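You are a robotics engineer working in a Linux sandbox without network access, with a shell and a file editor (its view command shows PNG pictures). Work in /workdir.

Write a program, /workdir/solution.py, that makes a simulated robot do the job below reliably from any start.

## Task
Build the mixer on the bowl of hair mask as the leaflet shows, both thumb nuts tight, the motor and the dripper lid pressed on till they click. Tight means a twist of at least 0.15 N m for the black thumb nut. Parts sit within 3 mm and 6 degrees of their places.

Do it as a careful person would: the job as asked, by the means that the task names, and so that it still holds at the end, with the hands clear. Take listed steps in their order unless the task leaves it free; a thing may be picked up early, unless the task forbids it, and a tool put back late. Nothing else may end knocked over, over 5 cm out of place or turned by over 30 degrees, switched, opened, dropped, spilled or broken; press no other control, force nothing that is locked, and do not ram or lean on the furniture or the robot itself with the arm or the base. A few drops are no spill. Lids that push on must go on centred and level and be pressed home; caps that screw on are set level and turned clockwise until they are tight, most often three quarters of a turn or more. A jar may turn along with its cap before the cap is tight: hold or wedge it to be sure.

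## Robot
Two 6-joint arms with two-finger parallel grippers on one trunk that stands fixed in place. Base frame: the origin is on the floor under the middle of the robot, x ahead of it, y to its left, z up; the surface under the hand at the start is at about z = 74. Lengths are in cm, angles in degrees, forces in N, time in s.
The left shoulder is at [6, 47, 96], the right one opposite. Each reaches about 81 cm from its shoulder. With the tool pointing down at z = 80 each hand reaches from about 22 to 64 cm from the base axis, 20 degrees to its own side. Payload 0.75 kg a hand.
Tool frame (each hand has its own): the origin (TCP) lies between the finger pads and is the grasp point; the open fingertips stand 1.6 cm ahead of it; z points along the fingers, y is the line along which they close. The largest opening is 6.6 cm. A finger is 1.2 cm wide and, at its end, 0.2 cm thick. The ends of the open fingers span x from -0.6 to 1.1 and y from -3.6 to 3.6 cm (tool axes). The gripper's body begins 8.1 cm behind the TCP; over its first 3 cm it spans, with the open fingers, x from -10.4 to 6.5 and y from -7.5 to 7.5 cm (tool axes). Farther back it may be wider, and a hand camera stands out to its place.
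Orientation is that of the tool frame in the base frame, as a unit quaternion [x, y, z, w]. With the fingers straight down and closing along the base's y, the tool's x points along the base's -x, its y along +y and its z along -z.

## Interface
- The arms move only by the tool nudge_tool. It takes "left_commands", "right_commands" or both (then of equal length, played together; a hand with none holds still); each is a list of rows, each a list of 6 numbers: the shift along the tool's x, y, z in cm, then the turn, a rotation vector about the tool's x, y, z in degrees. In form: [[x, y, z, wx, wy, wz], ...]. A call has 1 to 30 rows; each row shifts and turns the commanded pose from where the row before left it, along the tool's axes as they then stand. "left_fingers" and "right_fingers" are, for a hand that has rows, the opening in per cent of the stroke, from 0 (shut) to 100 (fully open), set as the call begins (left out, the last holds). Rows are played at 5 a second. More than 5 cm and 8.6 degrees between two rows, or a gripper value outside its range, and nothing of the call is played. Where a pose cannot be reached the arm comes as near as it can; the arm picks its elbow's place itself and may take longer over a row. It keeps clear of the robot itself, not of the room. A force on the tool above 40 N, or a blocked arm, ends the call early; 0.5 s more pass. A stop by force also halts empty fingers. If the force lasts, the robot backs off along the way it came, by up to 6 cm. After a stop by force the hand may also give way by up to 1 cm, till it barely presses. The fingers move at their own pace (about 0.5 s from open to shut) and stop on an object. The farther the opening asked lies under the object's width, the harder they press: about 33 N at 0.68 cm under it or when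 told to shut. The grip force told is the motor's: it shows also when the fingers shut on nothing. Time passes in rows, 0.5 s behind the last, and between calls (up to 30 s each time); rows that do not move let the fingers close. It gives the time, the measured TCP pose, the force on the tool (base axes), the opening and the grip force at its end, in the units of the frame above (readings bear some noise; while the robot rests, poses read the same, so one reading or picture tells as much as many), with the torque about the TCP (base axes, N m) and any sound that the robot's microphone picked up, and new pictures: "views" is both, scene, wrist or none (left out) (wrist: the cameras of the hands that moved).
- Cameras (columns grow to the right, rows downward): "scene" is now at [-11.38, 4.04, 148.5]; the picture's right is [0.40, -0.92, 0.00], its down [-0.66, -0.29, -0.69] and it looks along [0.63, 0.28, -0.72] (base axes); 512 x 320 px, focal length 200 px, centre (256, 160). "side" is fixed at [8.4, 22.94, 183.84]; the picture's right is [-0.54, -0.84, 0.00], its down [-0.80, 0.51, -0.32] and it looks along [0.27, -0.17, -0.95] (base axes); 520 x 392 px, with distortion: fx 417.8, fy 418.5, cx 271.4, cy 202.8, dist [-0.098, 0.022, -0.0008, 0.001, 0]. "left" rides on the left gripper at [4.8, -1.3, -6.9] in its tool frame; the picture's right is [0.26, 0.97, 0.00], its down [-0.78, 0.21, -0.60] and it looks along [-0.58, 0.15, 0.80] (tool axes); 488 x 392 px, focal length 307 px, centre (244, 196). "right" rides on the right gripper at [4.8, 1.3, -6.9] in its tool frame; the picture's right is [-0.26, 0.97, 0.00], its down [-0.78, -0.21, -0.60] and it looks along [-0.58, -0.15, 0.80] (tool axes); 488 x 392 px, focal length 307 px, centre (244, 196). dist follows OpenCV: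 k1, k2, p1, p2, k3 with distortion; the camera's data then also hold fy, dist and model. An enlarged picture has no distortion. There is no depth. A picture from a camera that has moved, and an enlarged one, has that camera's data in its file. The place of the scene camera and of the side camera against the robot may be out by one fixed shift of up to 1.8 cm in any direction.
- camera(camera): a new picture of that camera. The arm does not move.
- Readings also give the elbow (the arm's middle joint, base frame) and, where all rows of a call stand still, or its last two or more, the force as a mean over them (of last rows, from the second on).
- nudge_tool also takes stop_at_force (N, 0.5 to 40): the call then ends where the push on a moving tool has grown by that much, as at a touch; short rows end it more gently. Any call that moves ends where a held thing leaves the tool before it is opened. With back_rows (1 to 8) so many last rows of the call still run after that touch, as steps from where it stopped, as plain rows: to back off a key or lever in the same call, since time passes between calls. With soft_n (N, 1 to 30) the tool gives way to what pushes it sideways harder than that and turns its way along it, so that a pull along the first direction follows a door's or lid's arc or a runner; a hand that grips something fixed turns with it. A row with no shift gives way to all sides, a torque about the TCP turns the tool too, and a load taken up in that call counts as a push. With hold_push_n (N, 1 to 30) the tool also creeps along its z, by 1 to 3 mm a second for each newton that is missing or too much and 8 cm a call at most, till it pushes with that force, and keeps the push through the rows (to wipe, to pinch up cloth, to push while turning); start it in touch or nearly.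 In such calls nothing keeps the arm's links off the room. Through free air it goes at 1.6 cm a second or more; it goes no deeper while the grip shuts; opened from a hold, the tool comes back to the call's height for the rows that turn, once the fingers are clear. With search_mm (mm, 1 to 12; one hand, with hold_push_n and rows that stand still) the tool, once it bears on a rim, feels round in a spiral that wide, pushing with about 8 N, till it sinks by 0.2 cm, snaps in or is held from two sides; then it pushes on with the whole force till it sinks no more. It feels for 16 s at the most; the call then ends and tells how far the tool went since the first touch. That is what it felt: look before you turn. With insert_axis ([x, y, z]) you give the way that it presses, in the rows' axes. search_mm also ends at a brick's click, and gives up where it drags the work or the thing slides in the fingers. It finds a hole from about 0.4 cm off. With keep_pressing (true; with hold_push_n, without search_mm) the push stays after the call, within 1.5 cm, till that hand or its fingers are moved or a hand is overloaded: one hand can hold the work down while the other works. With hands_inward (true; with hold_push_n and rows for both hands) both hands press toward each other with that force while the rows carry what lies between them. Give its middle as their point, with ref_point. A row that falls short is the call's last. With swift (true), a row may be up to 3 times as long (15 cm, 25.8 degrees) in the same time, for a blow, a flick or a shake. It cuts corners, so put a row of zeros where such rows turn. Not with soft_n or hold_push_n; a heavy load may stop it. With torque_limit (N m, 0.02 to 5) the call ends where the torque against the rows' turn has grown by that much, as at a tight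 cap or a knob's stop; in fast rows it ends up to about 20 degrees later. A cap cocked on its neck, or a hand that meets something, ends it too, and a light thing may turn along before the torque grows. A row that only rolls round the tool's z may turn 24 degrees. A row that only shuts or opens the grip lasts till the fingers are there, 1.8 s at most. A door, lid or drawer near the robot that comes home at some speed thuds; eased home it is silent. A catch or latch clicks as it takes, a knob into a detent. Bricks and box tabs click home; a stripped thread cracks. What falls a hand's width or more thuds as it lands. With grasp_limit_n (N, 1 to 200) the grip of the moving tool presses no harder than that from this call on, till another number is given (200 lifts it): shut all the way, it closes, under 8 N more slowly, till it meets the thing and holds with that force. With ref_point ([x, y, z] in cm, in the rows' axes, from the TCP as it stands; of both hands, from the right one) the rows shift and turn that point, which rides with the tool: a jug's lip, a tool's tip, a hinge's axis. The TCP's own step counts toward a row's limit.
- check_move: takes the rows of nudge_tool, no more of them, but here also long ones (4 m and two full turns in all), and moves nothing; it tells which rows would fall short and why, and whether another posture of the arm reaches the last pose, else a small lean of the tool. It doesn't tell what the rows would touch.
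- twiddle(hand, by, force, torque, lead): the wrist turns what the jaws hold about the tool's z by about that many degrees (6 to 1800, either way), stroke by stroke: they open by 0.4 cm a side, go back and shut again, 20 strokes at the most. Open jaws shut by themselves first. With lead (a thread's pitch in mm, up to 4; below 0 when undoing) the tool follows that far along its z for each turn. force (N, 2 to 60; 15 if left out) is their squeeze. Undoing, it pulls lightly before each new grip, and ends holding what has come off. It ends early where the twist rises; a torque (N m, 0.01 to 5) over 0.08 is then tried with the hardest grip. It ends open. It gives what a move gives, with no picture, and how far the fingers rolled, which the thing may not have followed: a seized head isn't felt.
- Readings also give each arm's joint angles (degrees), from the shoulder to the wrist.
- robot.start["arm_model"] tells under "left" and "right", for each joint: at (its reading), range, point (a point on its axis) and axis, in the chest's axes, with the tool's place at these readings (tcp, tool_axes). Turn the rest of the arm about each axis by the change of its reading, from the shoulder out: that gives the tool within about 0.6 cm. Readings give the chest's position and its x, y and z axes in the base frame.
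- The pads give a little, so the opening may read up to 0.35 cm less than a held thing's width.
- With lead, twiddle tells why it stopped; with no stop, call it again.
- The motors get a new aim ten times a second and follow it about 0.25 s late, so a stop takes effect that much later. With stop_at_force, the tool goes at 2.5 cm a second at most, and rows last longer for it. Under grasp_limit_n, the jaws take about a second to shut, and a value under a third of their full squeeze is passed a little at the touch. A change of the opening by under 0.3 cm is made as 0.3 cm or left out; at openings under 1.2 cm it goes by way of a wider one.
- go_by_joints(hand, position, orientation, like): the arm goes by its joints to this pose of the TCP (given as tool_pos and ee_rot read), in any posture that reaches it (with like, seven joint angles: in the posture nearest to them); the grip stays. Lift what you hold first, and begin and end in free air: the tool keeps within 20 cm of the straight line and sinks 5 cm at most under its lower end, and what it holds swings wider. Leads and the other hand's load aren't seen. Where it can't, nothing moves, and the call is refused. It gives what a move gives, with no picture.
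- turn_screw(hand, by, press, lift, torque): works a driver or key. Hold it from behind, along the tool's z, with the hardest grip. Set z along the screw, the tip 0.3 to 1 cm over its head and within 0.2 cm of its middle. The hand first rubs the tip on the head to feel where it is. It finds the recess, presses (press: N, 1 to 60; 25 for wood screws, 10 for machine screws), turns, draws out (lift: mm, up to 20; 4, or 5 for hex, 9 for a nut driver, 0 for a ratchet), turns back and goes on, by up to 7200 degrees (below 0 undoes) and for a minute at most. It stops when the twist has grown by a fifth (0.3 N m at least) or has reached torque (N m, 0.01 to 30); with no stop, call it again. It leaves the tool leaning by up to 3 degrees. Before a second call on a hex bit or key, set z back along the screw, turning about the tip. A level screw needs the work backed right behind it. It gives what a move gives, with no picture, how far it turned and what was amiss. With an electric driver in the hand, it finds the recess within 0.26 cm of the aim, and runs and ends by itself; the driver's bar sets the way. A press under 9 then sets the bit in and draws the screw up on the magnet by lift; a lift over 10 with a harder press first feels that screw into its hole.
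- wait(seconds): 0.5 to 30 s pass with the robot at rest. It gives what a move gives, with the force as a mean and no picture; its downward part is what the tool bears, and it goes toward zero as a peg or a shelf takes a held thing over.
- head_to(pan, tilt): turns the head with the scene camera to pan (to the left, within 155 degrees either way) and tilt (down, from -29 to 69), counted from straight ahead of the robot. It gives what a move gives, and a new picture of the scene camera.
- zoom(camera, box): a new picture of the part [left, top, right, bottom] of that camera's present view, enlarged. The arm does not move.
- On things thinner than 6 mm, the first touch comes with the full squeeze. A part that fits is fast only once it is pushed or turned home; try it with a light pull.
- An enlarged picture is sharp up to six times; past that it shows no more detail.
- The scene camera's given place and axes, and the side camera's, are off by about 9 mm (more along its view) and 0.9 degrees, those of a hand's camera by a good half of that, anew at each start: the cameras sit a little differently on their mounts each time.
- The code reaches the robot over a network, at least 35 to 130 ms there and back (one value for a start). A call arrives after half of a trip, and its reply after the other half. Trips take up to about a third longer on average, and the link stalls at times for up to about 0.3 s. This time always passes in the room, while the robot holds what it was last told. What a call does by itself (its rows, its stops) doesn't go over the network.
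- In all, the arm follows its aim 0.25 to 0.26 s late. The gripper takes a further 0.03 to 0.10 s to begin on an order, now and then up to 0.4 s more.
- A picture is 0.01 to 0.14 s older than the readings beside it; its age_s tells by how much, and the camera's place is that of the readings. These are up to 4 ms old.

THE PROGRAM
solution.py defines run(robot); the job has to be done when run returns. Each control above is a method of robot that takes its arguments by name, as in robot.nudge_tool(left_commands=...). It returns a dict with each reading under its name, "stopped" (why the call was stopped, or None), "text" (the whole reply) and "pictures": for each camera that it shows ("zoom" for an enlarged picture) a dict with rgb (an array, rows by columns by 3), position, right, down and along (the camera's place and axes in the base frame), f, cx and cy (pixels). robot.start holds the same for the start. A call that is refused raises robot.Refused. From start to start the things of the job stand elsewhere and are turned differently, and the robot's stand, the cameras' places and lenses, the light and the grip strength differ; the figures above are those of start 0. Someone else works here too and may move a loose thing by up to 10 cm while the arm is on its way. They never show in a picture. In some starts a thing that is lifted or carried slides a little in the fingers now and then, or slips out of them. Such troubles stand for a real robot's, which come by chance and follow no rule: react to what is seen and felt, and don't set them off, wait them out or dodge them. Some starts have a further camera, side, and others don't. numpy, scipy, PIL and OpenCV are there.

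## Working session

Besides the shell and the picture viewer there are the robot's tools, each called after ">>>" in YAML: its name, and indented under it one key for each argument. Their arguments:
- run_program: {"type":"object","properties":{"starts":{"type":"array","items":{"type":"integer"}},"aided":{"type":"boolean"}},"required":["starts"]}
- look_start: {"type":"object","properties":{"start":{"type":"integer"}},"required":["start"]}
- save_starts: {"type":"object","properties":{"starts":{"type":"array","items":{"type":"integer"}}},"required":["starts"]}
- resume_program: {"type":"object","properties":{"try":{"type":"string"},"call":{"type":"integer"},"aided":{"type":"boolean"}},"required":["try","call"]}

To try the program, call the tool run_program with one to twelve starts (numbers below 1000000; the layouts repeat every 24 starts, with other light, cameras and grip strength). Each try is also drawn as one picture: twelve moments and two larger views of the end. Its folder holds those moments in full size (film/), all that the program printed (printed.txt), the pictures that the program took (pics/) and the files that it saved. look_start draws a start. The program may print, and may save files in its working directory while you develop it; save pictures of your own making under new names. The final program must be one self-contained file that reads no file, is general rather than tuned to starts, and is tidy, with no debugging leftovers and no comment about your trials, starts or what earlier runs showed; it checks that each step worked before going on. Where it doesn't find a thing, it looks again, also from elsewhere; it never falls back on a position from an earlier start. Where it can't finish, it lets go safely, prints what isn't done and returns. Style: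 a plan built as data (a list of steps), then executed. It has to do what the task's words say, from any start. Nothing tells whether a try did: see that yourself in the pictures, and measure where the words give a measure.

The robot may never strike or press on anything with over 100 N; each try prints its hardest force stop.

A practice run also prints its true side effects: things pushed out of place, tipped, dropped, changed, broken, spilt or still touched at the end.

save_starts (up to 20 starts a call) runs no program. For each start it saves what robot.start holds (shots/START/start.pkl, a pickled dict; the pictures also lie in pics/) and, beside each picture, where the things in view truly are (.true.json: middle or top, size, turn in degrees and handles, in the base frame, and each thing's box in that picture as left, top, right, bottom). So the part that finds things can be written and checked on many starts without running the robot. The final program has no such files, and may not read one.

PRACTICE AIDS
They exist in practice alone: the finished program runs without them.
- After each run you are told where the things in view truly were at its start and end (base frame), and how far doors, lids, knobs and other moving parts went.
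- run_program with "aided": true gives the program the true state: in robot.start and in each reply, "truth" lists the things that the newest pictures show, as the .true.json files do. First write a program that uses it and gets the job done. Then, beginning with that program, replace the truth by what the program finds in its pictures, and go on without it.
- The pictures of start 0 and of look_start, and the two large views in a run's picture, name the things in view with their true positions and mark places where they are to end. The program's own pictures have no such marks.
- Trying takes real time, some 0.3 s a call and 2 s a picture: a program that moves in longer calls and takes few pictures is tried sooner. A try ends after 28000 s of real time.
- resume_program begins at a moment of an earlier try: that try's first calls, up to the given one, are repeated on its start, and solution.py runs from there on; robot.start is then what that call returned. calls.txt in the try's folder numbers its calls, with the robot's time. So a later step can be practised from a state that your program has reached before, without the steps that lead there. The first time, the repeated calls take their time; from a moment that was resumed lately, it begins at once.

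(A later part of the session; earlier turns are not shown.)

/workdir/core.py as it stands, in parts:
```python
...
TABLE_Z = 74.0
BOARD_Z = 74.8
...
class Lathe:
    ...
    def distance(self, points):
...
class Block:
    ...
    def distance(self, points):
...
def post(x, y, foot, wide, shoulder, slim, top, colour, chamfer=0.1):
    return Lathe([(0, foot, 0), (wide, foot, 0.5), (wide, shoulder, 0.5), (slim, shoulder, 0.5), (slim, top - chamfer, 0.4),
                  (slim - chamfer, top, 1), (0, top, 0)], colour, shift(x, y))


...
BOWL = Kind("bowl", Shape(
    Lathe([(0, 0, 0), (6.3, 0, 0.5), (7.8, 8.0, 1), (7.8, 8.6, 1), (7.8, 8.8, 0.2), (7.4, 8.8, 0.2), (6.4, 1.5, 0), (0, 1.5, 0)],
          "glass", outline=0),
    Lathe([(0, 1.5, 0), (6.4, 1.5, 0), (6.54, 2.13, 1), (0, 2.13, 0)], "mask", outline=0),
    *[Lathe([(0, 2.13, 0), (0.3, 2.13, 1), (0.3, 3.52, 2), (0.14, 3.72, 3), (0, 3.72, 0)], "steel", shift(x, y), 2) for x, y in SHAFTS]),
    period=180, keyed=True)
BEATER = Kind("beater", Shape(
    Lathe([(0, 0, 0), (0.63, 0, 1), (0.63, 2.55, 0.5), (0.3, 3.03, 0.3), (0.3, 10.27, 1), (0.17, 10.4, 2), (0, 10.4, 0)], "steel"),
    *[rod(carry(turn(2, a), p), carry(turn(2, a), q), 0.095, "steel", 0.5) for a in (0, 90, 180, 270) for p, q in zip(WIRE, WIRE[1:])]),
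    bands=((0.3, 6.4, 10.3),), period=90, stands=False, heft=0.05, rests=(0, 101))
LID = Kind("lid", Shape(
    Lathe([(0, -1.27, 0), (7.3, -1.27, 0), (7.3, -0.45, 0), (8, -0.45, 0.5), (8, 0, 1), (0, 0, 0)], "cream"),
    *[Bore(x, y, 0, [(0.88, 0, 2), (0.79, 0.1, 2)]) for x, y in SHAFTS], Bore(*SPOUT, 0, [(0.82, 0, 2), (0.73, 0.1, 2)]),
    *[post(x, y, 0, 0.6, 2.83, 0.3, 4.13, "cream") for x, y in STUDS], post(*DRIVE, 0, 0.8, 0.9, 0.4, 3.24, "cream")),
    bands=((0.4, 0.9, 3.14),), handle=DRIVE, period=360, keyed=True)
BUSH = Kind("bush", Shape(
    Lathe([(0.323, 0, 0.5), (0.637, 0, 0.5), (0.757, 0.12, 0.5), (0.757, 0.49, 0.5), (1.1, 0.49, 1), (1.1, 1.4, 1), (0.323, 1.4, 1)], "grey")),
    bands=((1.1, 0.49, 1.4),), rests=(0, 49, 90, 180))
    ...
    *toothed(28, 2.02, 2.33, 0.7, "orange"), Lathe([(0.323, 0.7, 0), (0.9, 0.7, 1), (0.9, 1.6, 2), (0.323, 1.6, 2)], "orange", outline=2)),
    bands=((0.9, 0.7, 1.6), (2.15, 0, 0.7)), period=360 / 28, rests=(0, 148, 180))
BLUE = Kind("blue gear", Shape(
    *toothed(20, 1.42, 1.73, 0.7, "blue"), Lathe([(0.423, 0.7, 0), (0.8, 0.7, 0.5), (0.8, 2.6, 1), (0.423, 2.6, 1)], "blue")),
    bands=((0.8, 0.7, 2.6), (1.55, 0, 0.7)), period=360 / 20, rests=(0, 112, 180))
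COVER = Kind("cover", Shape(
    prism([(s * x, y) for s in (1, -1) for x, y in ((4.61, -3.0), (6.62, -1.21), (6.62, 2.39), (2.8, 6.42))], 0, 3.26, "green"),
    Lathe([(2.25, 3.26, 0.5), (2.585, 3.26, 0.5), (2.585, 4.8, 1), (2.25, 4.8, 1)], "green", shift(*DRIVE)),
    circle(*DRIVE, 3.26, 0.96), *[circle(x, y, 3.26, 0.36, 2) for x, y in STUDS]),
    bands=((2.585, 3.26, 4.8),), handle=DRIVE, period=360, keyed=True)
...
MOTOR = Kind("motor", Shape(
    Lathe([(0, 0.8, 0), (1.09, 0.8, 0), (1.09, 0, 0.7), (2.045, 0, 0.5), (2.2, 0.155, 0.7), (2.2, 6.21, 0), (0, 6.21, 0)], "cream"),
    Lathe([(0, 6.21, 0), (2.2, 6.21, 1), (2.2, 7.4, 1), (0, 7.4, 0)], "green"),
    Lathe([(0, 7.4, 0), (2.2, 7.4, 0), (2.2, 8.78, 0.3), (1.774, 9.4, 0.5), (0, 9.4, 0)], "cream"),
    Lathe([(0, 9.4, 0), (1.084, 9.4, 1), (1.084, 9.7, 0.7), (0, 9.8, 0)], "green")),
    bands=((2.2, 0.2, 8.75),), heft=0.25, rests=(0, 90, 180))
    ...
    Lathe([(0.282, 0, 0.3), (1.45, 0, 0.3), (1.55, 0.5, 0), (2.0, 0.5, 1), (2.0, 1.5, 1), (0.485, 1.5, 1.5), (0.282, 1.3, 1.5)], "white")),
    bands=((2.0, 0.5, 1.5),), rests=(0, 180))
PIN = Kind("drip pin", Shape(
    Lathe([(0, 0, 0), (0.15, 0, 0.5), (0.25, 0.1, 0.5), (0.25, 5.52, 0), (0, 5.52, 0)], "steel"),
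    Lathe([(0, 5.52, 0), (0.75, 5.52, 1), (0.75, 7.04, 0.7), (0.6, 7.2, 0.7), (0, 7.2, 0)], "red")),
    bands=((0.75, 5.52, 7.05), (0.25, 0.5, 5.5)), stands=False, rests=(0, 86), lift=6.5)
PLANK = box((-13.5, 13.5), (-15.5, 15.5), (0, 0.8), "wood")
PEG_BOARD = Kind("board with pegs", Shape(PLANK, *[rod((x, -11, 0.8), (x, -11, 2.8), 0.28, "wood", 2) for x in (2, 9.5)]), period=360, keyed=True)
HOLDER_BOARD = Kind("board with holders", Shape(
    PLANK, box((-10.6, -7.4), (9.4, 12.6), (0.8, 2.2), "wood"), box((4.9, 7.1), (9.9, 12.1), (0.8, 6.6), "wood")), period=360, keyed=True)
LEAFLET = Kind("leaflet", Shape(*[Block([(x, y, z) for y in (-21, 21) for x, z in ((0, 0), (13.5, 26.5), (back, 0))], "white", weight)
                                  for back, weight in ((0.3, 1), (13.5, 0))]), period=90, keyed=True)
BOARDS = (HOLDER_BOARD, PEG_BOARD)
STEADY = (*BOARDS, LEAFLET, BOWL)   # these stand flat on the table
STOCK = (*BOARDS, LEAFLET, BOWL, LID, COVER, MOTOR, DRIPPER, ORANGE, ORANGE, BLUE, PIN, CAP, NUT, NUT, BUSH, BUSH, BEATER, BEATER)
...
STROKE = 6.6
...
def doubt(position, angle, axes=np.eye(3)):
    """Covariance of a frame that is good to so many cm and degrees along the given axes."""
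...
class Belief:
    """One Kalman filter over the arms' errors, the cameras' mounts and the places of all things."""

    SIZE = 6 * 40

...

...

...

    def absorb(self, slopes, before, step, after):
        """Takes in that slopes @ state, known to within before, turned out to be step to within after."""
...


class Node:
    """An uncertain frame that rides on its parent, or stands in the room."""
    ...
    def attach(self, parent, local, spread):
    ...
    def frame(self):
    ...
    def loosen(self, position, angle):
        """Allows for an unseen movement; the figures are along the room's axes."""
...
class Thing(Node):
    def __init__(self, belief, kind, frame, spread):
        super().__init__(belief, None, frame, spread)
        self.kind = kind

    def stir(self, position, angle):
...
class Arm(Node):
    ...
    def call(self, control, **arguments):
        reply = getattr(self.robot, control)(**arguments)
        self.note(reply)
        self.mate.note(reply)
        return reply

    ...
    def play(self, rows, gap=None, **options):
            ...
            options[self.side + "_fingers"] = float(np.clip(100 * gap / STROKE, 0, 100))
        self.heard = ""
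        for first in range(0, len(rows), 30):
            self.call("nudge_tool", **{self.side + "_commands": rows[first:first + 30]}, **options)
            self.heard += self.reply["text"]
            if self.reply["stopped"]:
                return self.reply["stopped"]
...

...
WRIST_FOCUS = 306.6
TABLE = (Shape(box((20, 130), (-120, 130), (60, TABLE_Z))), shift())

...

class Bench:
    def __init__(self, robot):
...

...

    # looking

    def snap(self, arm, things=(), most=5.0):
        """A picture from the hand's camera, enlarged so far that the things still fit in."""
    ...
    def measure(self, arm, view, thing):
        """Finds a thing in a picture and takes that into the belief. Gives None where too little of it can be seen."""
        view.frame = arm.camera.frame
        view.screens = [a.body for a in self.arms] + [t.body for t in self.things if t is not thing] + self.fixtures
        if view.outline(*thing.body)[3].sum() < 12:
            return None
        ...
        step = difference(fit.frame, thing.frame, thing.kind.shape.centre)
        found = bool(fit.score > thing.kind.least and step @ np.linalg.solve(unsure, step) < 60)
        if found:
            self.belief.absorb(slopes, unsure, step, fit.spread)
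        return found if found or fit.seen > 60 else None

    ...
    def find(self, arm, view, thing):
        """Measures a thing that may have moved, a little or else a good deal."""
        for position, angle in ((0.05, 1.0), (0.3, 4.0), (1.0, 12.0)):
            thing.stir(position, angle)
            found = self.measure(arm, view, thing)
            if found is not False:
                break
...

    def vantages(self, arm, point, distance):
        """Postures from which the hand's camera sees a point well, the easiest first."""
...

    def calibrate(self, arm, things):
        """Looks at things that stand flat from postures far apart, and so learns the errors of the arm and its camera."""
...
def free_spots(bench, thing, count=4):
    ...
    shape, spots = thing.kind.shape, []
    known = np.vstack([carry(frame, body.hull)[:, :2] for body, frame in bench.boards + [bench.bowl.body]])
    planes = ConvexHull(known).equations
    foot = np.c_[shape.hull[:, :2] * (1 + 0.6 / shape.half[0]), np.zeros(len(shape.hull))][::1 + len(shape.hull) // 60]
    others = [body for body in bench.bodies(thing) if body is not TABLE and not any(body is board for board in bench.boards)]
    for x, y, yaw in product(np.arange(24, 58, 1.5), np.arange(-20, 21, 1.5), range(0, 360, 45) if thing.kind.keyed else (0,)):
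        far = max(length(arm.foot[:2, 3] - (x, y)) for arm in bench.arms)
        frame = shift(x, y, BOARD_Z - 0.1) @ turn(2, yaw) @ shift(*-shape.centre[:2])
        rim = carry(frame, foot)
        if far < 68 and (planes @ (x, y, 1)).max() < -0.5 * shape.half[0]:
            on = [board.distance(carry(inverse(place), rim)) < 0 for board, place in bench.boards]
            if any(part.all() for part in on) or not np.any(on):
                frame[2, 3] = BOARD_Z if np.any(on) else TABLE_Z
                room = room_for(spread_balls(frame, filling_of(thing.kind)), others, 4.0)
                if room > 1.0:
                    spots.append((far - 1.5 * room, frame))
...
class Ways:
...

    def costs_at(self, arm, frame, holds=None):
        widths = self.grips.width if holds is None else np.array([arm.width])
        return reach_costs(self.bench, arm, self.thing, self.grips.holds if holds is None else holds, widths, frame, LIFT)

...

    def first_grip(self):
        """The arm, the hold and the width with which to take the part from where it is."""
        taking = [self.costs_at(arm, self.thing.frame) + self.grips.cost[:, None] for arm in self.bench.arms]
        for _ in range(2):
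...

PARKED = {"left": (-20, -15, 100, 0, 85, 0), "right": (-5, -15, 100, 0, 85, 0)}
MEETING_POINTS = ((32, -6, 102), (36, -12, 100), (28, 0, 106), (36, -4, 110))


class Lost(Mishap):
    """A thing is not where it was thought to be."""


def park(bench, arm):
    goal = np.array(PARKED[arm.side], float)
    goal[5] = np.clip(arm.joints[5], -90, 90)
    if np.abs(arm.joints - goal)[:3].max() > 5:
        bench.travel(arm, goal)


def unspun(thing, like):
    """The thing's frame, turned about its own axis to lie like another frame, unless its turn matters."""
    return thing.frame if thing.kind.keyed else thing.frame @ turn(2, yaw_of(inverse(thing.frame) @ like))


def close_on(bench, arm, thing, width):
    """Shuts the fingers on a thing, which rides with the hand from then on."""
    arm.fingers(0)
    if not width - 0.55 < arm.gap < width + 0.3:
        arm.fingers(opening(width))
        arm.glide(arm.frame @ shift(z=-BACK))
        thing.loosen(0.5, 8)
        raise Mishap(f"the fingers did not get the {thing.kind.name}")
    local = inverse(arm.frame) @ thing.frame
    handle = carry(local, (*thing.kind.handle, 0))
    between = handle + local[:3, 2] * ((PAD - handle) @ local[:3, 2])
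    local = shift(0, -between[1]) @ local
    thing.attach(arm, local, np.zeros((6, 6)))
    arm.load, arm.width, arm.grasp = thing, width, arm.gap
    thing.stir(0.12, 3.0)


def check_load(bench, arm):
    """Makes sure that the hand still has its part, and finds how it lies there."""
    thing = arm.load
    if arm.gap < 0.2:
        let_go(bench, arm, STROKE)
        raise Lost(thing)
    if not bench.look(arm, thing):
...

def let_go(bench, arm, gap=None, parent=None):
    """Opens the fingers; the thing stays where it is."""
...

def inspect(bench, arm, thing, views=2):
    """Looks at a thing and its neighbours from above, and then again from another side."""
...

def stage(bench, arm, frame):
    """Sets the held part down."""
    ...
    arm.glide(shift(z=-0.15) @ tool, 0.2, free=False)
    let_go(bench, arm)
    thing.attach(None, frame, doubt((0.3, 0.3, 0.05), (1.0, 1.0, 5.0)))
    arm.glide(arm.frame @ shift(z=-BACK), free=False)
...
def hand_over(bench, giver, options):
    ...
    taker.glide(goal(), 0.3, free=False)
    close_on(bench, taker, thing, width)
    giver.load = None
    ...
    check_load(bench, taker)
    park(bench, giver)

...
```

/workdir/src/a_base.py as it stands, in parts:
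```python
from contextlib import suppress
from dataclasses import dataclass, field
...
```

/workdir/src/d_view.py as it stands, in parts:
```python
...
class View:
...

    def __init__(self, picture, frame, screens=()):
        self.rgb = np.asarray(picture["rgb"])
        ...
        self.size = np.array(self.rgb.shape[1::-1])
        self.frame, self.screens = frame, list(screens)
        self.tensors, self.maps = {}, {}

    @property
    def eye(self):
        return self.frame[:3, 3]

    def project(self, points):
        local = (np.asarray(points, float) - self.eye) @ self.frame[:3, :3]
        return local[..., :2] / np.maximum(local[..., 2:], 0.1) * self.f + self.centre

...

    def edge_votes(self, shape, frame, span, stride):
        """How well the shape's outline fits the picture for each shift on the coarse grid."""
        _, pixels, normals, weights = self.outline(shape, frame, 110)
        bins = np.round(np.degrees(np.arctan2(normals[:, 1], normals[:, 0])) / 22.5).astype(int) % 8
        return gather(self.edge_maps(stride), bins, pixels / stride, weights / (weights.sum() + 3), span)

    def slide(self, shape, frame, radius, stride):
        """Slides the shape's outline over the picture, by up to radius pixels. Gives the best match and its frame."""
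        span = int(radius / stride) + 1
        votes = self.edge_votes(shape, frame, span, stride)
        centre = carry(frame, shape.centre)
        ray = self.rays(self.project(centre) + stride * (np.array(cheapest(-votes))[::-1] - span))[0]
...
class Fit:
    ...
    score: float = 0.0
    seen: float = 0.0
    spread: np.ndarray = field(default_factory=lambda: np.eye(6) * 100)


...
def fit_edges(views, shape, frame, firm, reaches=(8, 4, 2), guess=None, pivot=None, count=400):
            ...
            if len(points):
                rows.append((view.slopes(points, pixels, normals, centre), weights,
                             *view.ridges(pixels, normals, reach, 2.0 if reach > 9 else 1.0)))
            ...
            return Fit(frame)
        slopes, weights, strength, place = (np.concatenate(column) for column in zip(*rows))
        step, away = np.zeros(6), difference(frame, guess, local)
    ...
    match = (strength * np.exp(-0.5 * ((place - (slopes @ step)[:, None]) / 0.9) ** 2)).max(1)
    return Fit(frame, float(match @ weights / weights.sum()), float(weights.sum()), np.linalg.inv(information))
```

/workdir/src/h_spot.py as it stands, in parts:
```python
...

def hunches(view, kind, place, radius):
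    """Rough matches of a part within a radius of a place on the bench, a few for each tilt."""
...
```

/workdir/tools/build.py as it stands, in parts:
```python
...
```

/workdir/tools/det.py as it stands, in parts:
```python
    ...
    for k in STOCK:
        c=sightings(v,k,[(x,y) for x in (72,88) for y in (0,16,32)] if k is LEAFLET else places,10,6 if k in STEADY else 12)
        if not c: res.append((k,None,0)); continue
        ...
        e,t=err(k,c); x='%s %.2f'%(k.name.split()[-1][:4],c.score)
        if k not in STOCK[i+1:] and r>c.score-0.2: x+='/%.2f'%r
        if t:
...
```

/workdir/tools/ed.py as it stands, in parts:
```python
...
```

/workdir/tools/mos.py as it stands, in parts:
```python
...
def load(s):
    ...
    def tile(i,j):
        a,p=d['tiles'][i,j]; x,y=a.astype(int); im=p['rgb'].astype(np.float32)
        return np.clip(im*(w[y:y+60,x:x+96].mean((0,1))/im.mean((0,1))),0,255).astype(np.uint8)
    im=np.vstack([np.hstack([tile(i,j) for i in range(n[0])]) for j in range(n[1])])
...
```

View /workdir/v/a.jpg

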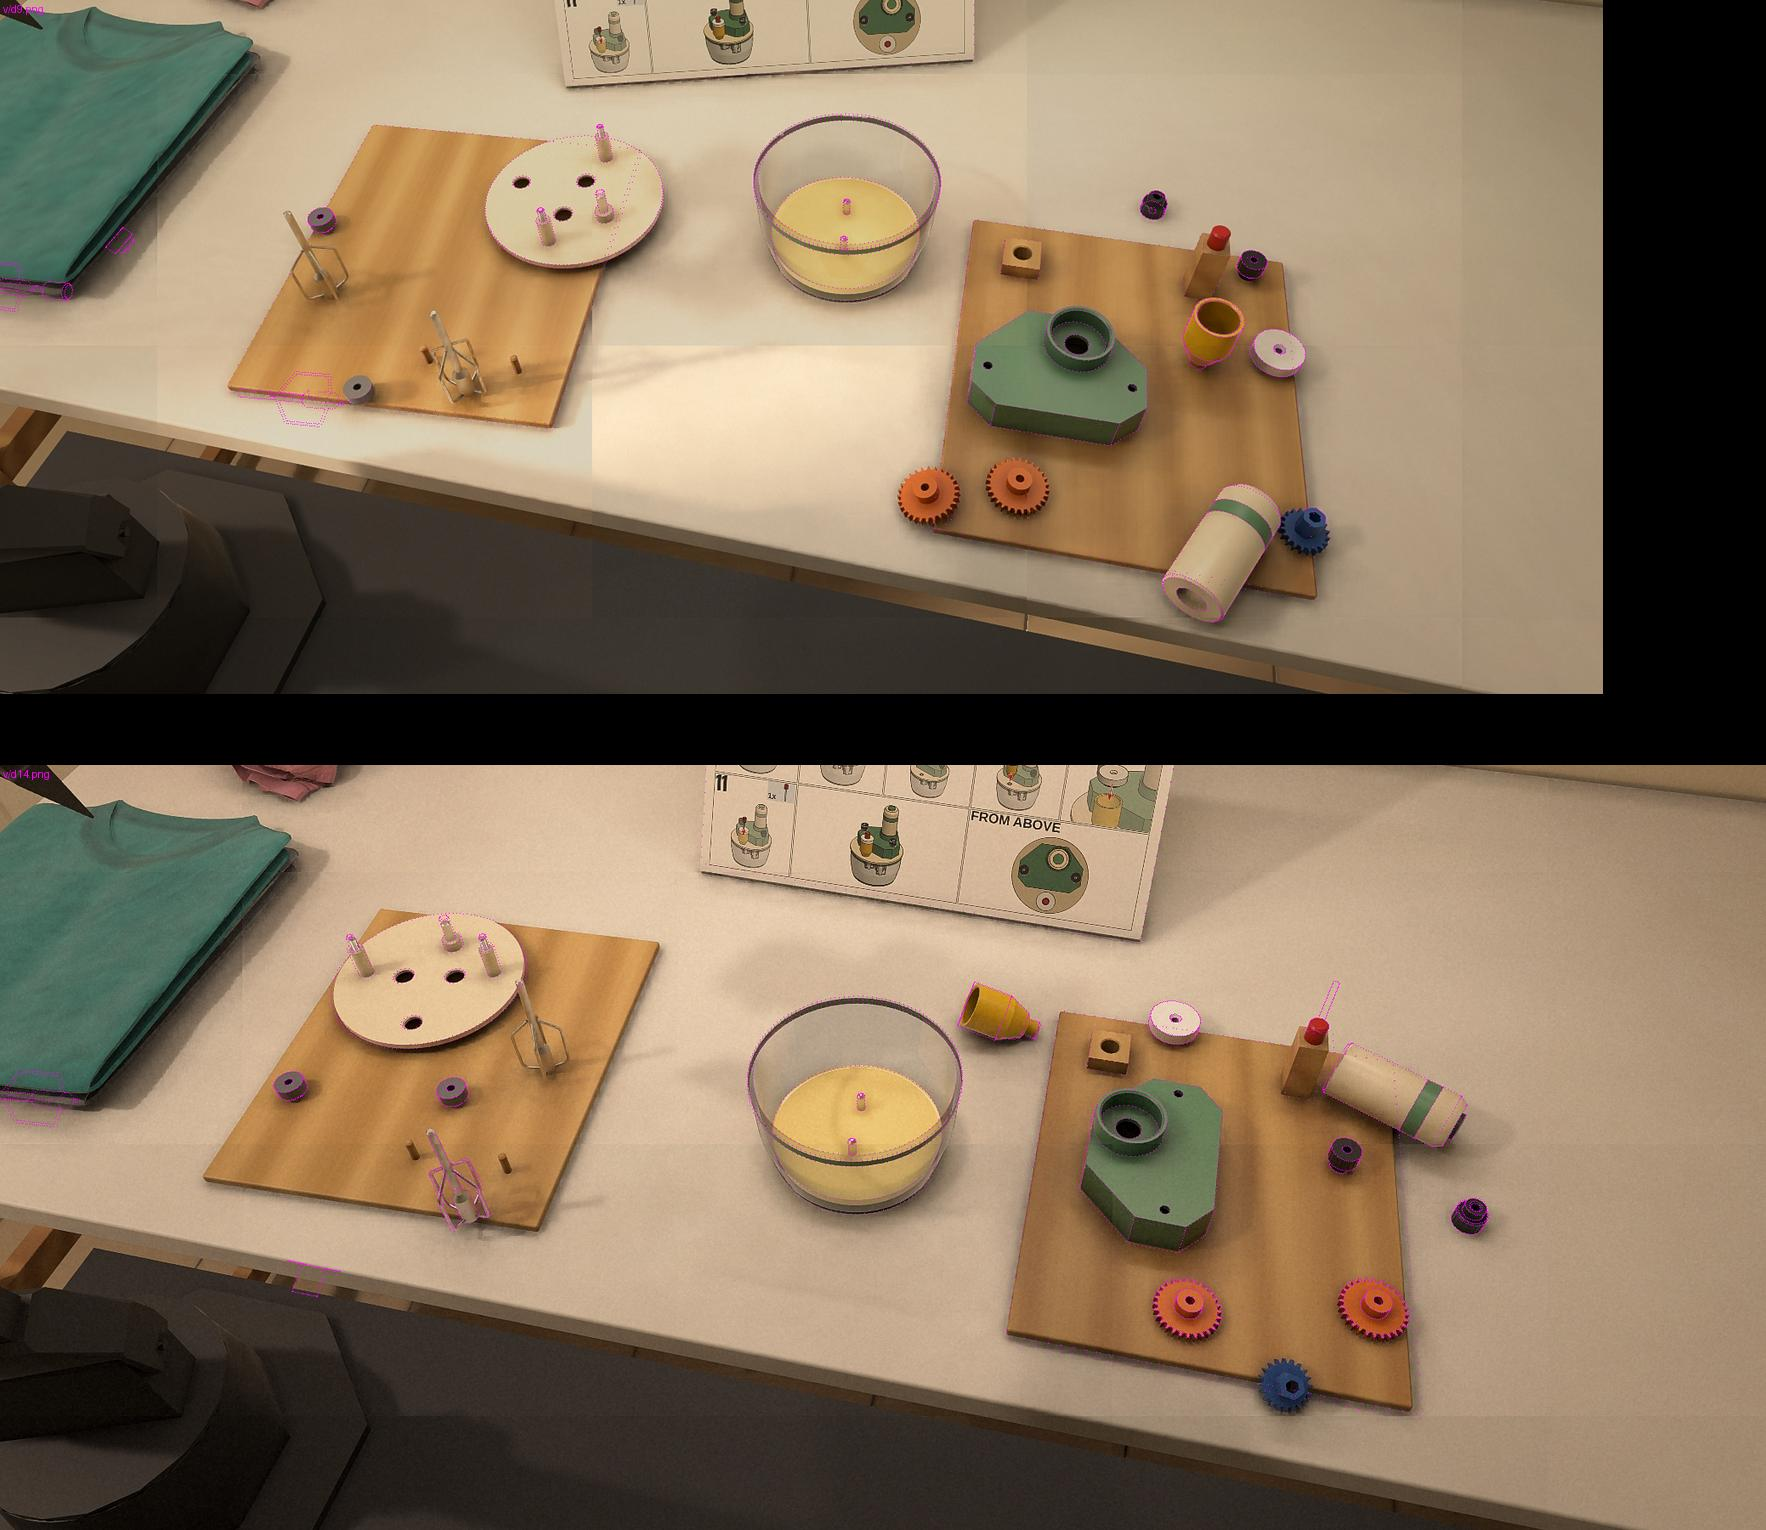

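```bash
cd /workdir; python3 - <<'E'
import sys; sys.path.insert(0,'tools')
from ed import *
between('src/d_view.py','    def edge_votes','    def slide','''    def edge_votes(self, shape, frame, span, stride):
        """For each shift on the coarse grid, how well the shape's edges fit the picture: those along it and those across."""
        _, pixels, normals, weights = self.outline(shape, frame, 110)
        bins = np.round(np.degrees(np.arctan2(normals[:, 1], normals[:, 0])) / 22.5).astype(int) % 8
        along = np.abs(normals @ np.linalg.eigh((normals.T * weights) @ normals)[1][:, 1]) > 0.8
        return np.array([gather(self.edge_maps(stride), bins[some], pixels[some] / stride, weights[some] / (weights[some].sum() + 2), span)
                         for some in (along, ~along)])

''')
edit('src/d_view.py',('votes = self.edge_votes(shape, frame, span, stride)\n','votes = self.edge_votes(shape, frame, span, stride).mean(0)\n'),
('''    seen: float = 0.0
''','''    seen: float = 0.0
    worst: float = 0.0   # the score of the edges of the direction that fits least
'''),
('rows.append((view.slopes(points, pixels, normals, centre), weights,','rows.append((view.slopes(points, pixels, normals, centre), weights, normals,'),
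('slopes, weights, strength, place = (','slopes, weights, normals, strength, place = ('),
('''    return Fit(frame, float(match @ weights / weights.sum()), float(weights.sum()), np.linalg.inv(information))''',
'''    facing = weights * (ring(1.0, 12)[:6] @ normals.T) ** 4
    worst = (facing @ match / (facing.sum(1) + 2)).min()
    return Fit(frame, float(match @ weights / weights.sum()), float(weights.sum()), float(worst), np.linalg.inv(information))'''))
between('src/h_spot.py','def hunches','','''def rating(edges, tints):
    return (edges + 0.15) * np.sqrt(np.clip(tints, 0, 0.6))


def hunches(view, kind, rests, place, radius):
    """Rough matches of a part that lies in one of some ways within a radius of a place on the bench."""
    shape, scale = kind.shape, view.scale(place)
    stride = 2 if shape.radius * scale < 70 else 4 if shape.radius * scale < 180 else 8
    span, frames = int(radius * scale / stride) + 1, shift(*place) @ rests
    if not view.holds(view.project(place), -stride * span / 2) or view.tint_votes(shape, frames[0], span, stride).max() < 0.16:
        return
    votes = np.array([rating(view.edge_votes(shape, frame, span, stride).min(0), view.tint_votes(shape, frame, span, stride)) for frame in frames])
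    for _ in range(3):
        k, row, column = cheapest(-votes)
        centre = carry(frames[k], shape.centre)
        moved = view.on_level(view.project(centre) + stride * (np.array([column, row]) - span), centre[2])
        yield Sighting(shift(*moved - centre) @ frames[k], float(votes.max()))
        if kind in BOARDS:
            votes[np.abs(wrap(np.arange(len(votes)) - k, len(votes))) < 3] = 0
        else:
            apart = int(0.6 * shape.half[0] * scale / stride) + 2
            votes[:, max(row - apart, 0):row + apart, max(column - apart, 0):column + apart] = 0


def sharpened(view, kind, frame):
    """Fits a rough match closely, and rates it by its edges and its colours. Most parts stand upright."""
    shape = kind.shape
    size = shape.radius * view.scale(carry(frame, shape.centre))
    firm = firmness((1.0, 1.0, 0.15), (0.5, 0.5, 10) if kind in STEADY else 12)
    fit = fit_edges([view], shape, frame, firm, (26, 18, 12, 8, 4, 2) if size > 100 else (8, 6, 4, 2) if size > 40 else (4, 3, 2))
    edges = (fit.worst + fit.score * fit.seen / (fit.seen + 10)) / 2 + 0.06 * (tilt_of(fit.frame) < 35)
    return Sighting(fit.frame, float(rating(edges, view.tint_votes(shape, fit.frame, 0, 2)[0, 0])))


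def is_free(kind, frame, bodies):
    """Whether a part can be at a frame without lying within another part."""
    parts = [body for body in bodies if PLANK not in body[0].solids or kind in BOARDS]
    return np.mean(room_for(spread_balls(frame, filling_of(kind) * (1, 1, 1, 0))[:, None], parts) < 0.3) < 0.35


def sightings(view, kind, places, radius, guesses=(), count=6):
    """Frames at which the picture may show a part, near the places or at the guesses, the likeliest first."""
    screens, view.screens, frames = view.screens, [], list(guesses)
    level = TABLE_Z if kind in STEADY else BOARD_Z
    for rests in resting_frames(kind):
        rough = [hunch for place in places for hunch in hunches(view, kind, rests, np.r_[place[:2], level], radius)]
        frames += islice((h.frame for h in sorted(rough, key=lambda h: -h.score) if is_free(kind, h.frame, screens)), count)
    view.screens = screens
    found = [sharpened(view, kind, frame) for frame in frames]
    return sorted((seen for seen in found if is_free(kind, seen.frame, screens)), key=lambda seen: -seen.score)


''')
edit('tools/det.py',("10,6 if k in STEADY else 12)","10,[res[0][1].frame@shift(6,11,1.1)] if k is PIN else [])"),("r>c.score-0.2","r>c.score-0.12"))
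edit('tools/mos.py',("return np.clip(im*(w[y:y+60,x:x+96].mean((0,1))/im.mean((0,1))),0,255).astype(np.uint8)",
"g=cv2.GaussianBlur(w[y:y+60,x:x+96]+4,(0,0),5)/cv2.GaussianBlur(cv2.resize(im,(96,60),interpolation=cv2.INTER_AREA)+4,(0,0),5)\n        return np.clip(im*cv2.resize(g,(512,320)),0,255).astype(np.uint8)"))
E
python3 tools/build.py; cd tools; python3 det.py 0 2 3 4 6 8 > ../v/o1 & python3 det.py 9 11 12 13 14 17 > ../v/o2; wait; cat ../v/o1 ../v/o2
```

```text
0 45s hold 0.57/0.46 y-92, pegs 0.59/0.55 y-91, leaf 0.52/0.42 y4, bowl 0.61, lid 0.60, cove 0.74, moto 0.66, drip 0.52, gear 0.31 T173/0, gear 0.23/0.13, gear 0.43 T107/0, pin 0.58/0.47, lid 0.55, nut 0.54, nut 0.41/0.33, bush 0.50, bush 0.40, beat 0.48, beat 0.37
2 46s hold 0.39/0.37 y87, pegs 0.46/0.45 y-92, leaf 0.51/0.49 y12, bowl 0.38, lid 0.39 OFF2, cove 0.37/0.28, moto 0.41, drip 0.40/0.31, gear 0.39, gear 0.34, gear 0.40 T103/0, pin 0.36/0.26 OFF4 T84/0, lid 0.52, nut 0.48, nut 0.48, bush 0.40 OFF3, bush 0.39 OFF2, beat 0.32 OFF3, beat 0.31/0.30 OFF2 T103/0
3 48s hold 0.54/0.52 y-91, pegs 0.69/0.64 y-91, leaf 0.52 y2, bowl 0.57, lid 0.54, cove 0.68, moto 0.57, drip 0.63, gear 0.44, gear 0.31, gear 0.39, pin 0.35/0.30, lid 0.68, nut 0.62, nut 0.44/0.36, bush 0.59, bush 0.55, beat 0.40, beat 0.26/0.20 OFF2
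4 47s hold 0.63/0.56 y-85, pegs 0.75/0.65 y-89, leaf 0.46/0.38 y22, bowl 0.60, lid 0.60, cove 0.69, moto 0.58, drip 0.50, gear 0.49, gear 0.47, gear 0.43, pin 0.61, lid 0.73, nut 0.63, nut 0.48, bush 0.52, bush 0.45, beat 0.44, beat 0.18/0.18 OFF28
6 48s hold 0.54 y-90, pegs 0.75 y-90, leaf 0.56 y-5, bowl 0.61, lid 0.21/0.11, cove 0.69, moto 0.62, drip 0.58, gear 0.49, gear 0.35, gear 0.44, pin 0.34/0.32, lid 0.64, nut 0.55, nut 0.47/0.40 OFF5, bush 0.67, bush 0.54, beat 0.21 T5/89, beat 0.19/0.19 OFF51 T9/89
8 47s hold 0.58/0.47 y-90, pegs 0.67/0.58 y-89, leaf 0.59 y-14, bowl 0.58, lid 0.54, cove 0.67, moto 0.59, drip 0.58, gear 0.36, gear 0.35, gear 0.39 T107/0, pin 0.54, lid 0.62, nut 0.52 T7/180, nut 0.48 T84/180, bush 0.52, bush 0.49, beat 0.43, beat 0.40
9 45s hold 0.61 y-89, pegs 0.58/0.58 y-85, leaf 0.55 y17, bowl 0.58, lid 0.53, cove 0.72, moto 0.69, drip 0.61, gear 0.47, gear 0.43, gear 0.44, pin 0.62/0.54, lid 0.69, nut 0.59, nut 0.54, bush 0.62, bush 0.57, beat 0.44, beat 0.36
11 45s hold 0.60/0.50 y-92, pegs 0.64/0.61 y87, leaf 0.53 y10, bowl 0.58, lid 0.58, cove 0.62, moto 0.62, drip 0.47, gear 0.42, gear 0.41, gear 0.41 T107/0, pin 0.58, lid 0.46, nut 0.49 T85/180, nut 0.46/0.35, bush 0.53, bush 0.51, beat 0.44, beat 0.22/0.19 OFF48
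12 45s hold 0.58/0.55 y-92, pegs 0.71/0.62 y-90, leaf 0.57 y1, bowl 0.60, lid 0.56, cove 0.68, moto 0.70, drip 0.42, gear 0.43, gear 0.18/0.17 OFF79 T170/0, gear 0.38, pin 0.57/0.49, lid 0.70, nut 0.49 T87/180, nut 0.46/0.38, bush 0.53, bush 0.35, beat 0.43, beat 0.27/0.19
13 47s hold 0.62 y-90, pegs 0.73/0.64 y-91, leaf 0.43/0.41 y-9, bowl 0.64, lid 0.62, cove 0.73, moto 0.66, drip 0.43, gear 0.49, gear 0.44, gear 0.35, pin 0.61/0.52, lid 0.62, nut 0.66, nut 0.55, bush 0.62, bush 0.56, beat 0.47, beat 0.41
14 49s hold 0.44/0.35 y-90, pegs 0.40/0.40 y-178, leaf 0.40/0.40 y0, bowl 0.55, lid 0.39 OFF2, cove 0.57, moto 0.50, drip 0.43, gear 0.46, gear 0.44, gear 0.29, pin 0.53/0.47 T74/0, lid 0.41, nut 0.46, nut 0.46, bush 0.46 OFF2, bush 0.46 OFF2, beat 0.41, beat 0.32/0.23 T103/0
17 58s hold 0.50/0.49 y-93, pegs 0.70/0.61 y-93, leaf 0.55 y12, bowl 0.60, lid 0.59, cove 0.67, moto 0.64, drip 0.67, gear 0.49, gear 0.42, gear 0.31 T123/26, pin 0.32/0.30, lid 0.75, nut 0.61, nut 0.51, bush 0.60, bush 0.40, beat 0.39, beat 0.29/0.21
```

```bash
cd /workdir; python3 - <<'E'
import sys; sys.path.insert(0,'tools')
from ed import *
edit('src/c_parts.py',('"wood", 2) for x in (2, 9.5)','"wood", 6) for x in (2, 9.5)'),('(0.8, 2.2), "wood")','(0.8, 2.2), "wood", 3)'),('(0.8, 6.6), "wood")','(0.8, 6.6), "wood", 3)'),
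('rests=(0, 148, 180)','rests=(0, 24, 148, 180)'),('rests=(0, 112, 180)','rests=(0, 26, 112, 180)'),('(2.0, 0.5, 1.5),), rests=(0, 180)','(2.0, 0.5, 1.5),), rests=(0, 24, 180)'),
('STEADY = (','PIN_IN_HOLDER = shift(6, 11, 1.1)\nSTEADY = ('))
edit('src/h_spot.py',('firmness((1.0, 1.0, 0.15), (0.5','firmness((1.0, 1.0, 1.0), (0.5'))
edit('src/e_belief.py',
('''    def absorb(''','''    @contextmanager
    def trial(self):
        """Whatever is taken in within this block is forgotten afterwards."""
        cov, states = self.cov.copy(), [dict(vars(node)) for node in self.nodes]
        yield
        self.cov = cov
        for node, state in zip(self.nodes, states):
            vars(node).update(state)

    def absorb('''),
('''    def __init__(self, belief, kind, frame, spread):
        super().__init__(belief, None, frame, spread)
        self.kind = kind
''','''    """A part, a board or the leaflet. While it is missing, it stays an obstacle where it was last seen."""

    def __init__(self, belief, kind):
        super().__init__(belief, None, shift(), doubt(1.0, 1.0))
        self.kind, self.missing, self.false_places = kind, True, []
        self.seat, self.clicked = None, False

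    def put(self, frame, camera, position, angle):
        """Sets it where a camera saw it on a known level, so that it shares that camera's error."""
        self.attach(None, frame, np.zeros((6, 6)))
        ray, slopes, cov = self.centre - camera.frame[:3, 3], camera.motion(self.centre), self.belief.cov
        slopes[:3] -= np.outer(ray / ray[2], slopes[2])
        slopes[3:5] = 0
        slopes = np.linalg.solve(self.own_motion(self.centre), slopes)
        shared = slopes @ cov
        cov[self.slot], cov[:, self.slot], cov[self.slot, self.slot] = shared, shared.T, shared @ slopes.T
        self.loosen(position, angle)
        self.missing = False
'''),
('''    @property
    def centre(self):''','''    @property
    def screen(self):
        """The body as it hides others; a board must not hide the foot of what stands on it."""
        return self.kind.shape, shift(z=-0.6 * (self.kind in BOARDS)) @ self.frame

    @property
    def centre(self):'''),('SIZE = 6 * 40','SIZE = 6 * (len(STOCK) + 7)'))
edit('src/a_base.py',('import suppress','import contextmanager, suppress'))
edit('src/f_arm.py',('''        self.heard = ""
        for first''','''        for first'''),('''            self.heard += self.reply["text"]
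''',''),('''        self.note(reply)
        self.mate''','''        self.heard += "".join(line for line in reply["text"].splitlines() if line.startswith("heard"))
        self.note(reply)
        self.mate'''))
between('src/h_table.py','class Bench:','    # looking','''class Lost(Mishap):
    """A thing is not where it was thought to be."""

    def __init__(self, thing):
        super().__init__(f"the {thing.kind.name} is not where it was thought to be")
        self.thing = thing


class Bench:
    def __init__(self, robot):
        self.robot, self.belief = robot, Belief()
        self.left, self.right = self.arms = [Arm(robot, self.belief, side) for side in ("left", "right")]
        self.left.mate, self.right.mate = self.right, self.left
        picture = robot.head_to(pan=12, tilt=50)["pictures"]["scene"]
        self.head = Node(self.belief, None, camera_frame(picture), doubt((1.3, 1.3, 1.5), 0.9))
        self.things = [Thing(self.belief, kind) for kind in STOCK]
        self.boards, self.bowl = self.all(*BOARDS), self.all(BOWL)[0]
        self.fitted, self.done = {"bowl": self.bowl}, set()

    def all(self, *kinds):
        return [thing for thing in self.things if thing.kind in kinds]

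    def bodies(self, *without):
        """Everything that a hand must keep clear of, but for what the hands carry."""
        return [t.body for t in self.things if t not in without and t.parent not in self.arms] + [TABLE]

    def screens(self, thing):
        return [arm.body for arm in self.arms] + [t.screen for t in self.things if t is not thing and not t.missing]

    def over_board(self, points):
        """How far within a board's edge each point lies; negative beside the boards."""
        inside = [PLANK.hull.max(0)[:2] - np.abs(carry(inverse(board.frame), points)[:, :2]) for board in self.boards]
        return np.max(np.min(inside, -1), 0)

''')
edit('src/h_table.py',
('''    def snap(self''','''    def overview(self):
        """One large picture of the bench, pieced together from enlarged ones of the scene camera."""
        wide = View(self.robot.camera(camera="scene")["pictures"]["scene"], self.head.frame)
        corners = np.clip(wide.project(list(product((23, 78), (-44, 74), (TABLE_Z, 84)))), 0, wide.size)
        tile = np.array([16, 10]) * round(wide.f / 36)
        counts = np.minimum(np.ceil(np.ptp(corners, axis=0) / tile).astype(int), wide.size // tile)
        first = np.clip((corners.min(0) + corners.max(0) - counts * tile) / 2, 0, wide.size - counts * tile).astype(int)

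        def enlarged(corner):
            picture = self.robot.zoom(camera="scene", box=np.r_[corner, corner + tile].tolist())["pictures"]["zoom"]
            rgb, (x, y) = np.asarray(picture["rgb"]), corner
            wanted, given = (cv2.GaussianBlur(part.astype(np.float32) + 4, (0, 0), 5) for part in (
                wide.rgb[y:y + tile[1], x:x + tile[0]], cv2.resize(rgb, tile.tolist(), interpolation=cv2.INTER_AREA)))
            return dict(picture, rgb=np.clip(rgb * cv2.resize(wanted / given, rgb.shape[1::-1]), 0, 255).astype(np.uint8))

        tiles = [[enlarged(first + tile * (i, j)) for i in range(counts[0])] for j in range(counts[1])]
        return View(dict(tiles[0][0], rgb=np.vstack([np.hstack([t["rgb"] for t in row]) for row in tiles])), self.head.frame)

    def snap(self'''),
('''Gives None where too little of it can be seen."""
        view.frame = arm.camera.frame
        view.screens = [a.body for a in self.arms] + [t.body for t in self.things if t is not thing] + self.fixtures
        if view''','''

        Gives the score of the match, 0 if the thing isn't there, and None where too little of it can be seen."""
        view.frame, view.screens = arm.camera.frame, self.screens(thing)
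        if thing.missing or view'''.replace('\n\n        Gives','\n\n        Gives')),
('''        found = bool(fit.score > thing.kind.least and step @ np.linalg.solve(unsure, step) < 60)
        if found:
            self.belief.absorb(slopes, unsure, step, fit.spread)
        return found if found or fit.seen > 60 else None''','''        surprise = step @ np.linalg.solve(unsure, step)
        if fit.score < thing.kind.least or surprise > 60:
            return 0 if fit.seen > 60 else None
        self.belief.absorb(slopes, unsure, step, fit.spread)
        return fit.score - 0.002 * surprise'''),
('belief. \n','belief.\n'),
('(1.0, 12.0)):','(1.0, 12.0), (2.0, 25.0)):'),('if found is not False:','if found != 0:'))
between('src/h_table.py','    def calibrate(','','''    def tour(self, arm, point, distance, count):
        """Takes the hand's camera to see a point, each time from another side."""
        options = self.vantages(arm, point, distance)
        sights = unit((arm.tool_at(options) @ arm.lens)[:, :3, 3] - point)
        cost = np.linspace(0, 1, len(options))
        for _ in range(min(count, len(options))):
            best = cost.argmin()
            self.travel(arm, options[best], STROKE)
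            yield
            cost += 3 * np.maximum(1 - np.linalg.norm(sights - sights[best], axis=1) / 0.6, 0)
            cost += np.abs(options - options[best]).max(1) / 150

    def inspect(self, arm, thing, views=1):
        """Measures a thing and its neighbours from above, and from other sides if need be."""
        near = [t for t in self.things if t is not thing and t.root is thing.root]
        seen = 0
        for _ in self.tour(arm, thing.centre, 15 + thing.kind.shape.radius, views + 2):
            seen += bool(self.look(arm, thing, near, 4.0 if seen else 2.0))
            if seen == views:
                break
        if not seen:
            raise Lost(thing)


''')
open('src/h_takestock.py','w').write('''# ---------------------------------------------------------------- finding the things

LIKELY = 0.25
PLACES = [(x, y) for x in (31, 47, 63) for y in range(-38, 80, 16)]
LEAFLET_PLACES = list(product((72, 88), (0, 16, 32)))
GAPS = (6.6, 5.0, 3.6, 6.6, 4.3, 5.8, 6.6, 3.0)


def ground(bench, thing, frame, camera):
    """Takes a sighting into the belief: the thing rests on a board or on the table, and flat if it is clear of all edges."""
    kind, eye = thing.kind, camera.frame[:3, 3]

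    def lowered(frame, level):
        ray = carry(frame, kind.shape.centre) - eye
        return shift(*ray * (level - carry(frame, kind.shape.hull)[:, 2].min()) / ray[2]) @ frame

    raised = lowered(frame, BOARD_Z)
    inside = bench.over_board(carry(raised, np.vstack([kind.shape.centre, kind.shape.hull])))
    level = BOARD_Z if kind not in STEADY and inside[0] > 0 and (inside.min() > 0 or abs(wrap(tilt_of(frame), 90)) < 8) else TABLE_Z
    if kind in STEADY or (inside.min() > 0.7 or inside.max() < -0.9) and abs(wrap(tilt_of(frame), 180)) < 12:
        frame = nudged(frame, np.r_[0, 0, 0, turn_between(frame[:3, 2], UP * frame[2, 2])], carry(frame, kind.shape.centre))
        height, lean = (0.04, 0.25) if kind.keyed else (0.25, 3.0)
    else:
        height, lean = 0.4, 3.0 if kind.keyed else 9.0
    spin = 50 if kind is BOWL else 4 if kind.keyed else 30 if tilt_of(frame) < 12 else 9
    thing.put(lowered(frame, level), camera, (0.4, 0.4, height), (lean, lean, spin))


def look_for(bench, camera, view, thing, places, radius, guesses):
    view.frame, view.screens = camera.frame, bench.screens(thing)
    found = sightings(view, thing.kind, places, radius, guesses)
    for seen in found:
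        seen.score -= 0.08 * sum(length(seen.frame[:2, 3] - place) < 3 for place in thing.false_places)
    best = max(found, key=lambda seen: seen.score, default=None)
    if best and best.score > LIKELY - 0.1 * thing.kind.keyed:
        ground(bench, thing, best.frame, camera)


def review(bench, camera, view):
    """Checks the loose parts that a picture should show, and then looks for all that is missing."""
    view.frame = camera.frame
    for thing in bench.things:
        if thing.parent is None and not thing.missing and thing.kind not in STEADY:
            view.screens = []
            whole = view.outline(*thing.body)[3].sum()
            view.screens = bench.screens(thing)
            if view.holds(view.project(carry(thing.frame, thing.kind.shape.hull))).all() and view.outline(*thing.body)[3].sum() > 0.75 * whole:
                thing.missing = True
                look_for(bench, camera, view, thing, [thing.centre], 2.0, [thing.frame])
    spacing = 16 if camera is bench.head else 6
    places = [(x, y) for x in range(23 + spacing // 2, 73, spacing) for y in range(-46 + spacing // 2, 80, spacing)]
    for thing in bench.things:
        if thing.missing:
            guesses = [bench.boards[0].frame @ PIN_IN_HOLDER] * (thing.kind is PIN)
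            look_for(bench, camera, view, thing, LEAFLET_PLACES if thing.kind is LEAFLET else places, 0.6 * spacing, guesses)


def search(bench, thing):
    """Looks for a missing thing with the hands' cameras, first where it was last seen or where its like lie."""
    last = thing.centre if thing.centre[2] > 50 else bench.boards[thing.kind in (BEATER, BUSH, LID)].centre
    points = sorted(product((32, 46, 60), range(-34, 72, 15), (BOARD_Z,)), key=lambda point: length(last - point))
    for point in map(np.array, points):
        arm = bench.left if point[1] > 5 else bench.right
        if thing.missing and not arm.load:
            bench.park(arm.mate)
            for _ in bench.tour(arm, point, 21, 1):
                review(bench, arm.camera, bench.snap(arm))
    if thing.missing:
        raise Mishap(f"the {thing.kind.name} is not to be found")


def look_over(bench):
    for arm in bench.arms:
        bench.park(arm)
    review(bench, bench.head, bench.overview())


def calibrate(bench, arm, targets):
    """Looks at large things from postures far apart, and so learns the errors of the arm and its camera."""
    looks, before = [], bench.belief.cov.copy()

    def take_in(view):
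        bench.measure_fingers(arm, view)
        for thing in bench.all(BOWL, LID, COVER, MOTOR) + bench.boards:
            if view.holds(view.project(thing.centre), -60):
                bench.measure(arm, view, thing)
        view.forget()

    for gap, thing in zip(GAPS, [thing for thing in targets if not thing.missing] * len(GAPS)):
        options = bench.vantages(arm, thing.centre, 14 + 1.2 * thing.kind.shape.radius)
        if len(options):
            apart = [np.linalg.norm((options - joints) * (1, 1, 1, 1, 1, 0.5), axis=1) for joints, *_ in looks]
            bench.travel(arm, options[np.min(apart, 0).argmax() if looks else 0], gap)
            view = bench.snap(arm)
            looks.append((arm.joints, arm.gap, view))
            take_in(view)
    bench.belief.cov = before
    for arm.joints, arm.gap, view in looks:
        take_in(view)
    bench.park(arm)


def survey(bench, step):
    look_over(bench)
    for thing in bench.all(*STEADY):
        if thing.missing:
            search(bench, thing)
    calibrate(bench, bench.right, bench.all(COVER, MOTOR))
    calibrate(bench, bench.left, bench.all(BOWL, LID))
    for thing in bench.things:
        if thing.missing:
            search(bench, thing)


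def identify(bench, arm, thing):
    """Looks closely at a loose part from two sides, to be sure of how it lies."""
    looks, guesses = [], []
    for _ in bench.tour(arm, thing.centre, 15 + thing.kind.shape.radius, 2):
        if not looks:
            review(bench, arm.camera, bench.snap(arm))
        if thing.missing:
            raise Lost(thing)
        view = bench.snap(arm, [thing], 2.5)
        view.screens = bench.screens(thing)
        looks.append((arm.joints, view))
        for seen in sightings(view, thing.kind, [thing.centre], 1.2, [thing.frame], 2)[:3]:
            if all(length(other[:3, 2] - seen.frame[:3, 2]) > 0.15 for _, other in guesses):
                guesses.append((arm.joints, seen.frame))

    def adopt(guess):
        arm.joints, frame = guess
        ground(bench, thing, frame, arm.camera)
        return [bench.measure(arm, view, thing) or 0 for arm.joints, view in looks]

    def tried(guess):
        with bench.belief.trial():
            return sum(adopt(guess)) + 0.03 * (tilt_of(thing.frame) < 35)

    if not guesses or not any(adopt(max(guesses, key=tried))):
        raise Lost(thing)


''')
edit('src/h_takestock.py',('PLACES = [(x, y) for x in (31, 47, 63) for y in range(-38, 80, 16)]\n',''))
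edit('src/d_view.py',('''    def project(self''','''    def forget(self):
        self.tensors, self.maps = {}, {}

    def project(self'''),('''list(screens)
        self.tensors, self.maps = {}, {}''','''[]
        self.forget()'''),('picture, frame, screens=()','picture, frame'))
edit('src/h_table.py',('''    def vantages(''','''    def park(self, arm):
        goal = np.r_[PARKED[arm.side], np.clip(arm.joints[5], -90, 90)]
        if np.abs(arm.joints - goal)[:3].max() > 5:
            self.travel(arm, goal)

    def vantages('''),('TABLE = (','PARKED = {"left": (-20, -15, 100, 0, 85), "right": (-5, -15, 100, 0, 85)}\nTABLE = ('))
between('src/j_hands.py','PARKED =','MEETING_POINTS','')
between('src/j_hands.py','class Lost','def unspun','')
between('src/j_hands.py','def inspect(','def stage(','''def reach_for(bench, arm, thing, hold, width):
    """Brings the open fingers round a thing."""
    planned = thing.frame

    def goal(back=0.0):
        return unspun(thing, planned) @ inverse(hold) @ shift(z=-back)

    bench.park(arm.mate)
    bench.travel(arm, arm.solve(goal(BACK)), opening(width))
    if not bench.look(arm, thing):
        raise Lost(thing)
    postures = arm.solve(np.array([goal(1.8), goal()]))
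    if np.isinf(strain(postures)).any() or bench.clearance(arm, postures, without=[thing]).min() < 0:
        raise Mishap(f"the {thing.kind.name} lies otherwise than it seemed")
    arm.glide(goal(1.8))
    arm.settle(goal(1.5), within=0.08)
    arm.glide(goal(), 0.3, free=False)


def withdraw(arm, gap):
    arm.fingers(gap)
    arm.glide(arm.frame @ shift(z=-BACK), 0.4, free=False)


def pick(bench, arm, thing, hold, width, lift):
    reach_for(bench, arm, thing, hold, width)
    close_on(bench, arm, thing, width)
    arm.glide(shift(z=lift) @ arm.frame, 0.4, free=False)
    check_load(bench, arm)


''')
edit('src/j_hands.py',('    park(bench, giver)','    bench.park(giver)'),('''        arm.fingers(opening(width))
        arm.glide(arm.frame @ shift(z=-BACK))
''','''        withdraw(arm, opening(width))
'''),('        let_go(bench, arm, STROKE)\n','        let_go(arm, STROKE)\n'),('def let_go(bench, arm,','def let_go(arm,'),('    let_go(bench, arm)\n','    let_go(arm)\n'),
('def close_on(bench, arm','def close_on(arm'),('    close_on(bench, arm, thing','    close_on(arm, thing'),('close_on(bench, taker','close_on(taker'))
edit('src/i_ways.py',('for body, frame in bench.boards + [bench.bowl.body]]','for body, frame in (t.body for t in bench.boards + [bench.bowl])]'),
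('''    others = [body for body in bench.bodies(thing) if body is not TABLE and not any(body is board for board in bench.boards)]
''','''    others = [t.screen for t in bench.things if t is not thing]
'''),('''            on = [board.distance(carry(inverse(place), rim)) < 0 for board, place in bench.boards]
            if any(part.all() for part in on) or not np.any(on):
                frame[2, 3] = BOARD_Z if np.any(on) else TABLE_Z
                room = room_for(spread_balls(frame, filling_of(thing.kind)), others, 4.0)
''','''            on = bench.over_board(rim) > 0
            if on.all() or not on.any():
                frame[2, 3] = BOARD_Z if on.any() else TABLE_Z
                balls = spread_balls(frame, filling_of(thing.kind))
                room = room_for(np.c_[balls[:, :2], np.maximum(balls[:, 2], BOARD_Z + 1.8), balls[:, 3]], others, 4.0)
'''),('shift(x, y, BOARD_Z - 0.1)','shift(x, y)'),
('''    def costs_at(self, arm, frame, holds=None):''','''    def costs_at(self, arm, frame, holds=None, lift=LIFT):'''),('widths, frame, LIFT)','widths, frame, lift)'),
('def first_grip(self):','def first_grip(self, lift):'),('self.costs_at(arm, self.thing.frame) +','self.costs_at(arm, self.thing.frame, lift=lift) +'))
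E
python3 tools/build.py; python3 -c "
import ast;ast.parse(open('/workdir/core.py').read())"
```

```text
(no output)
```

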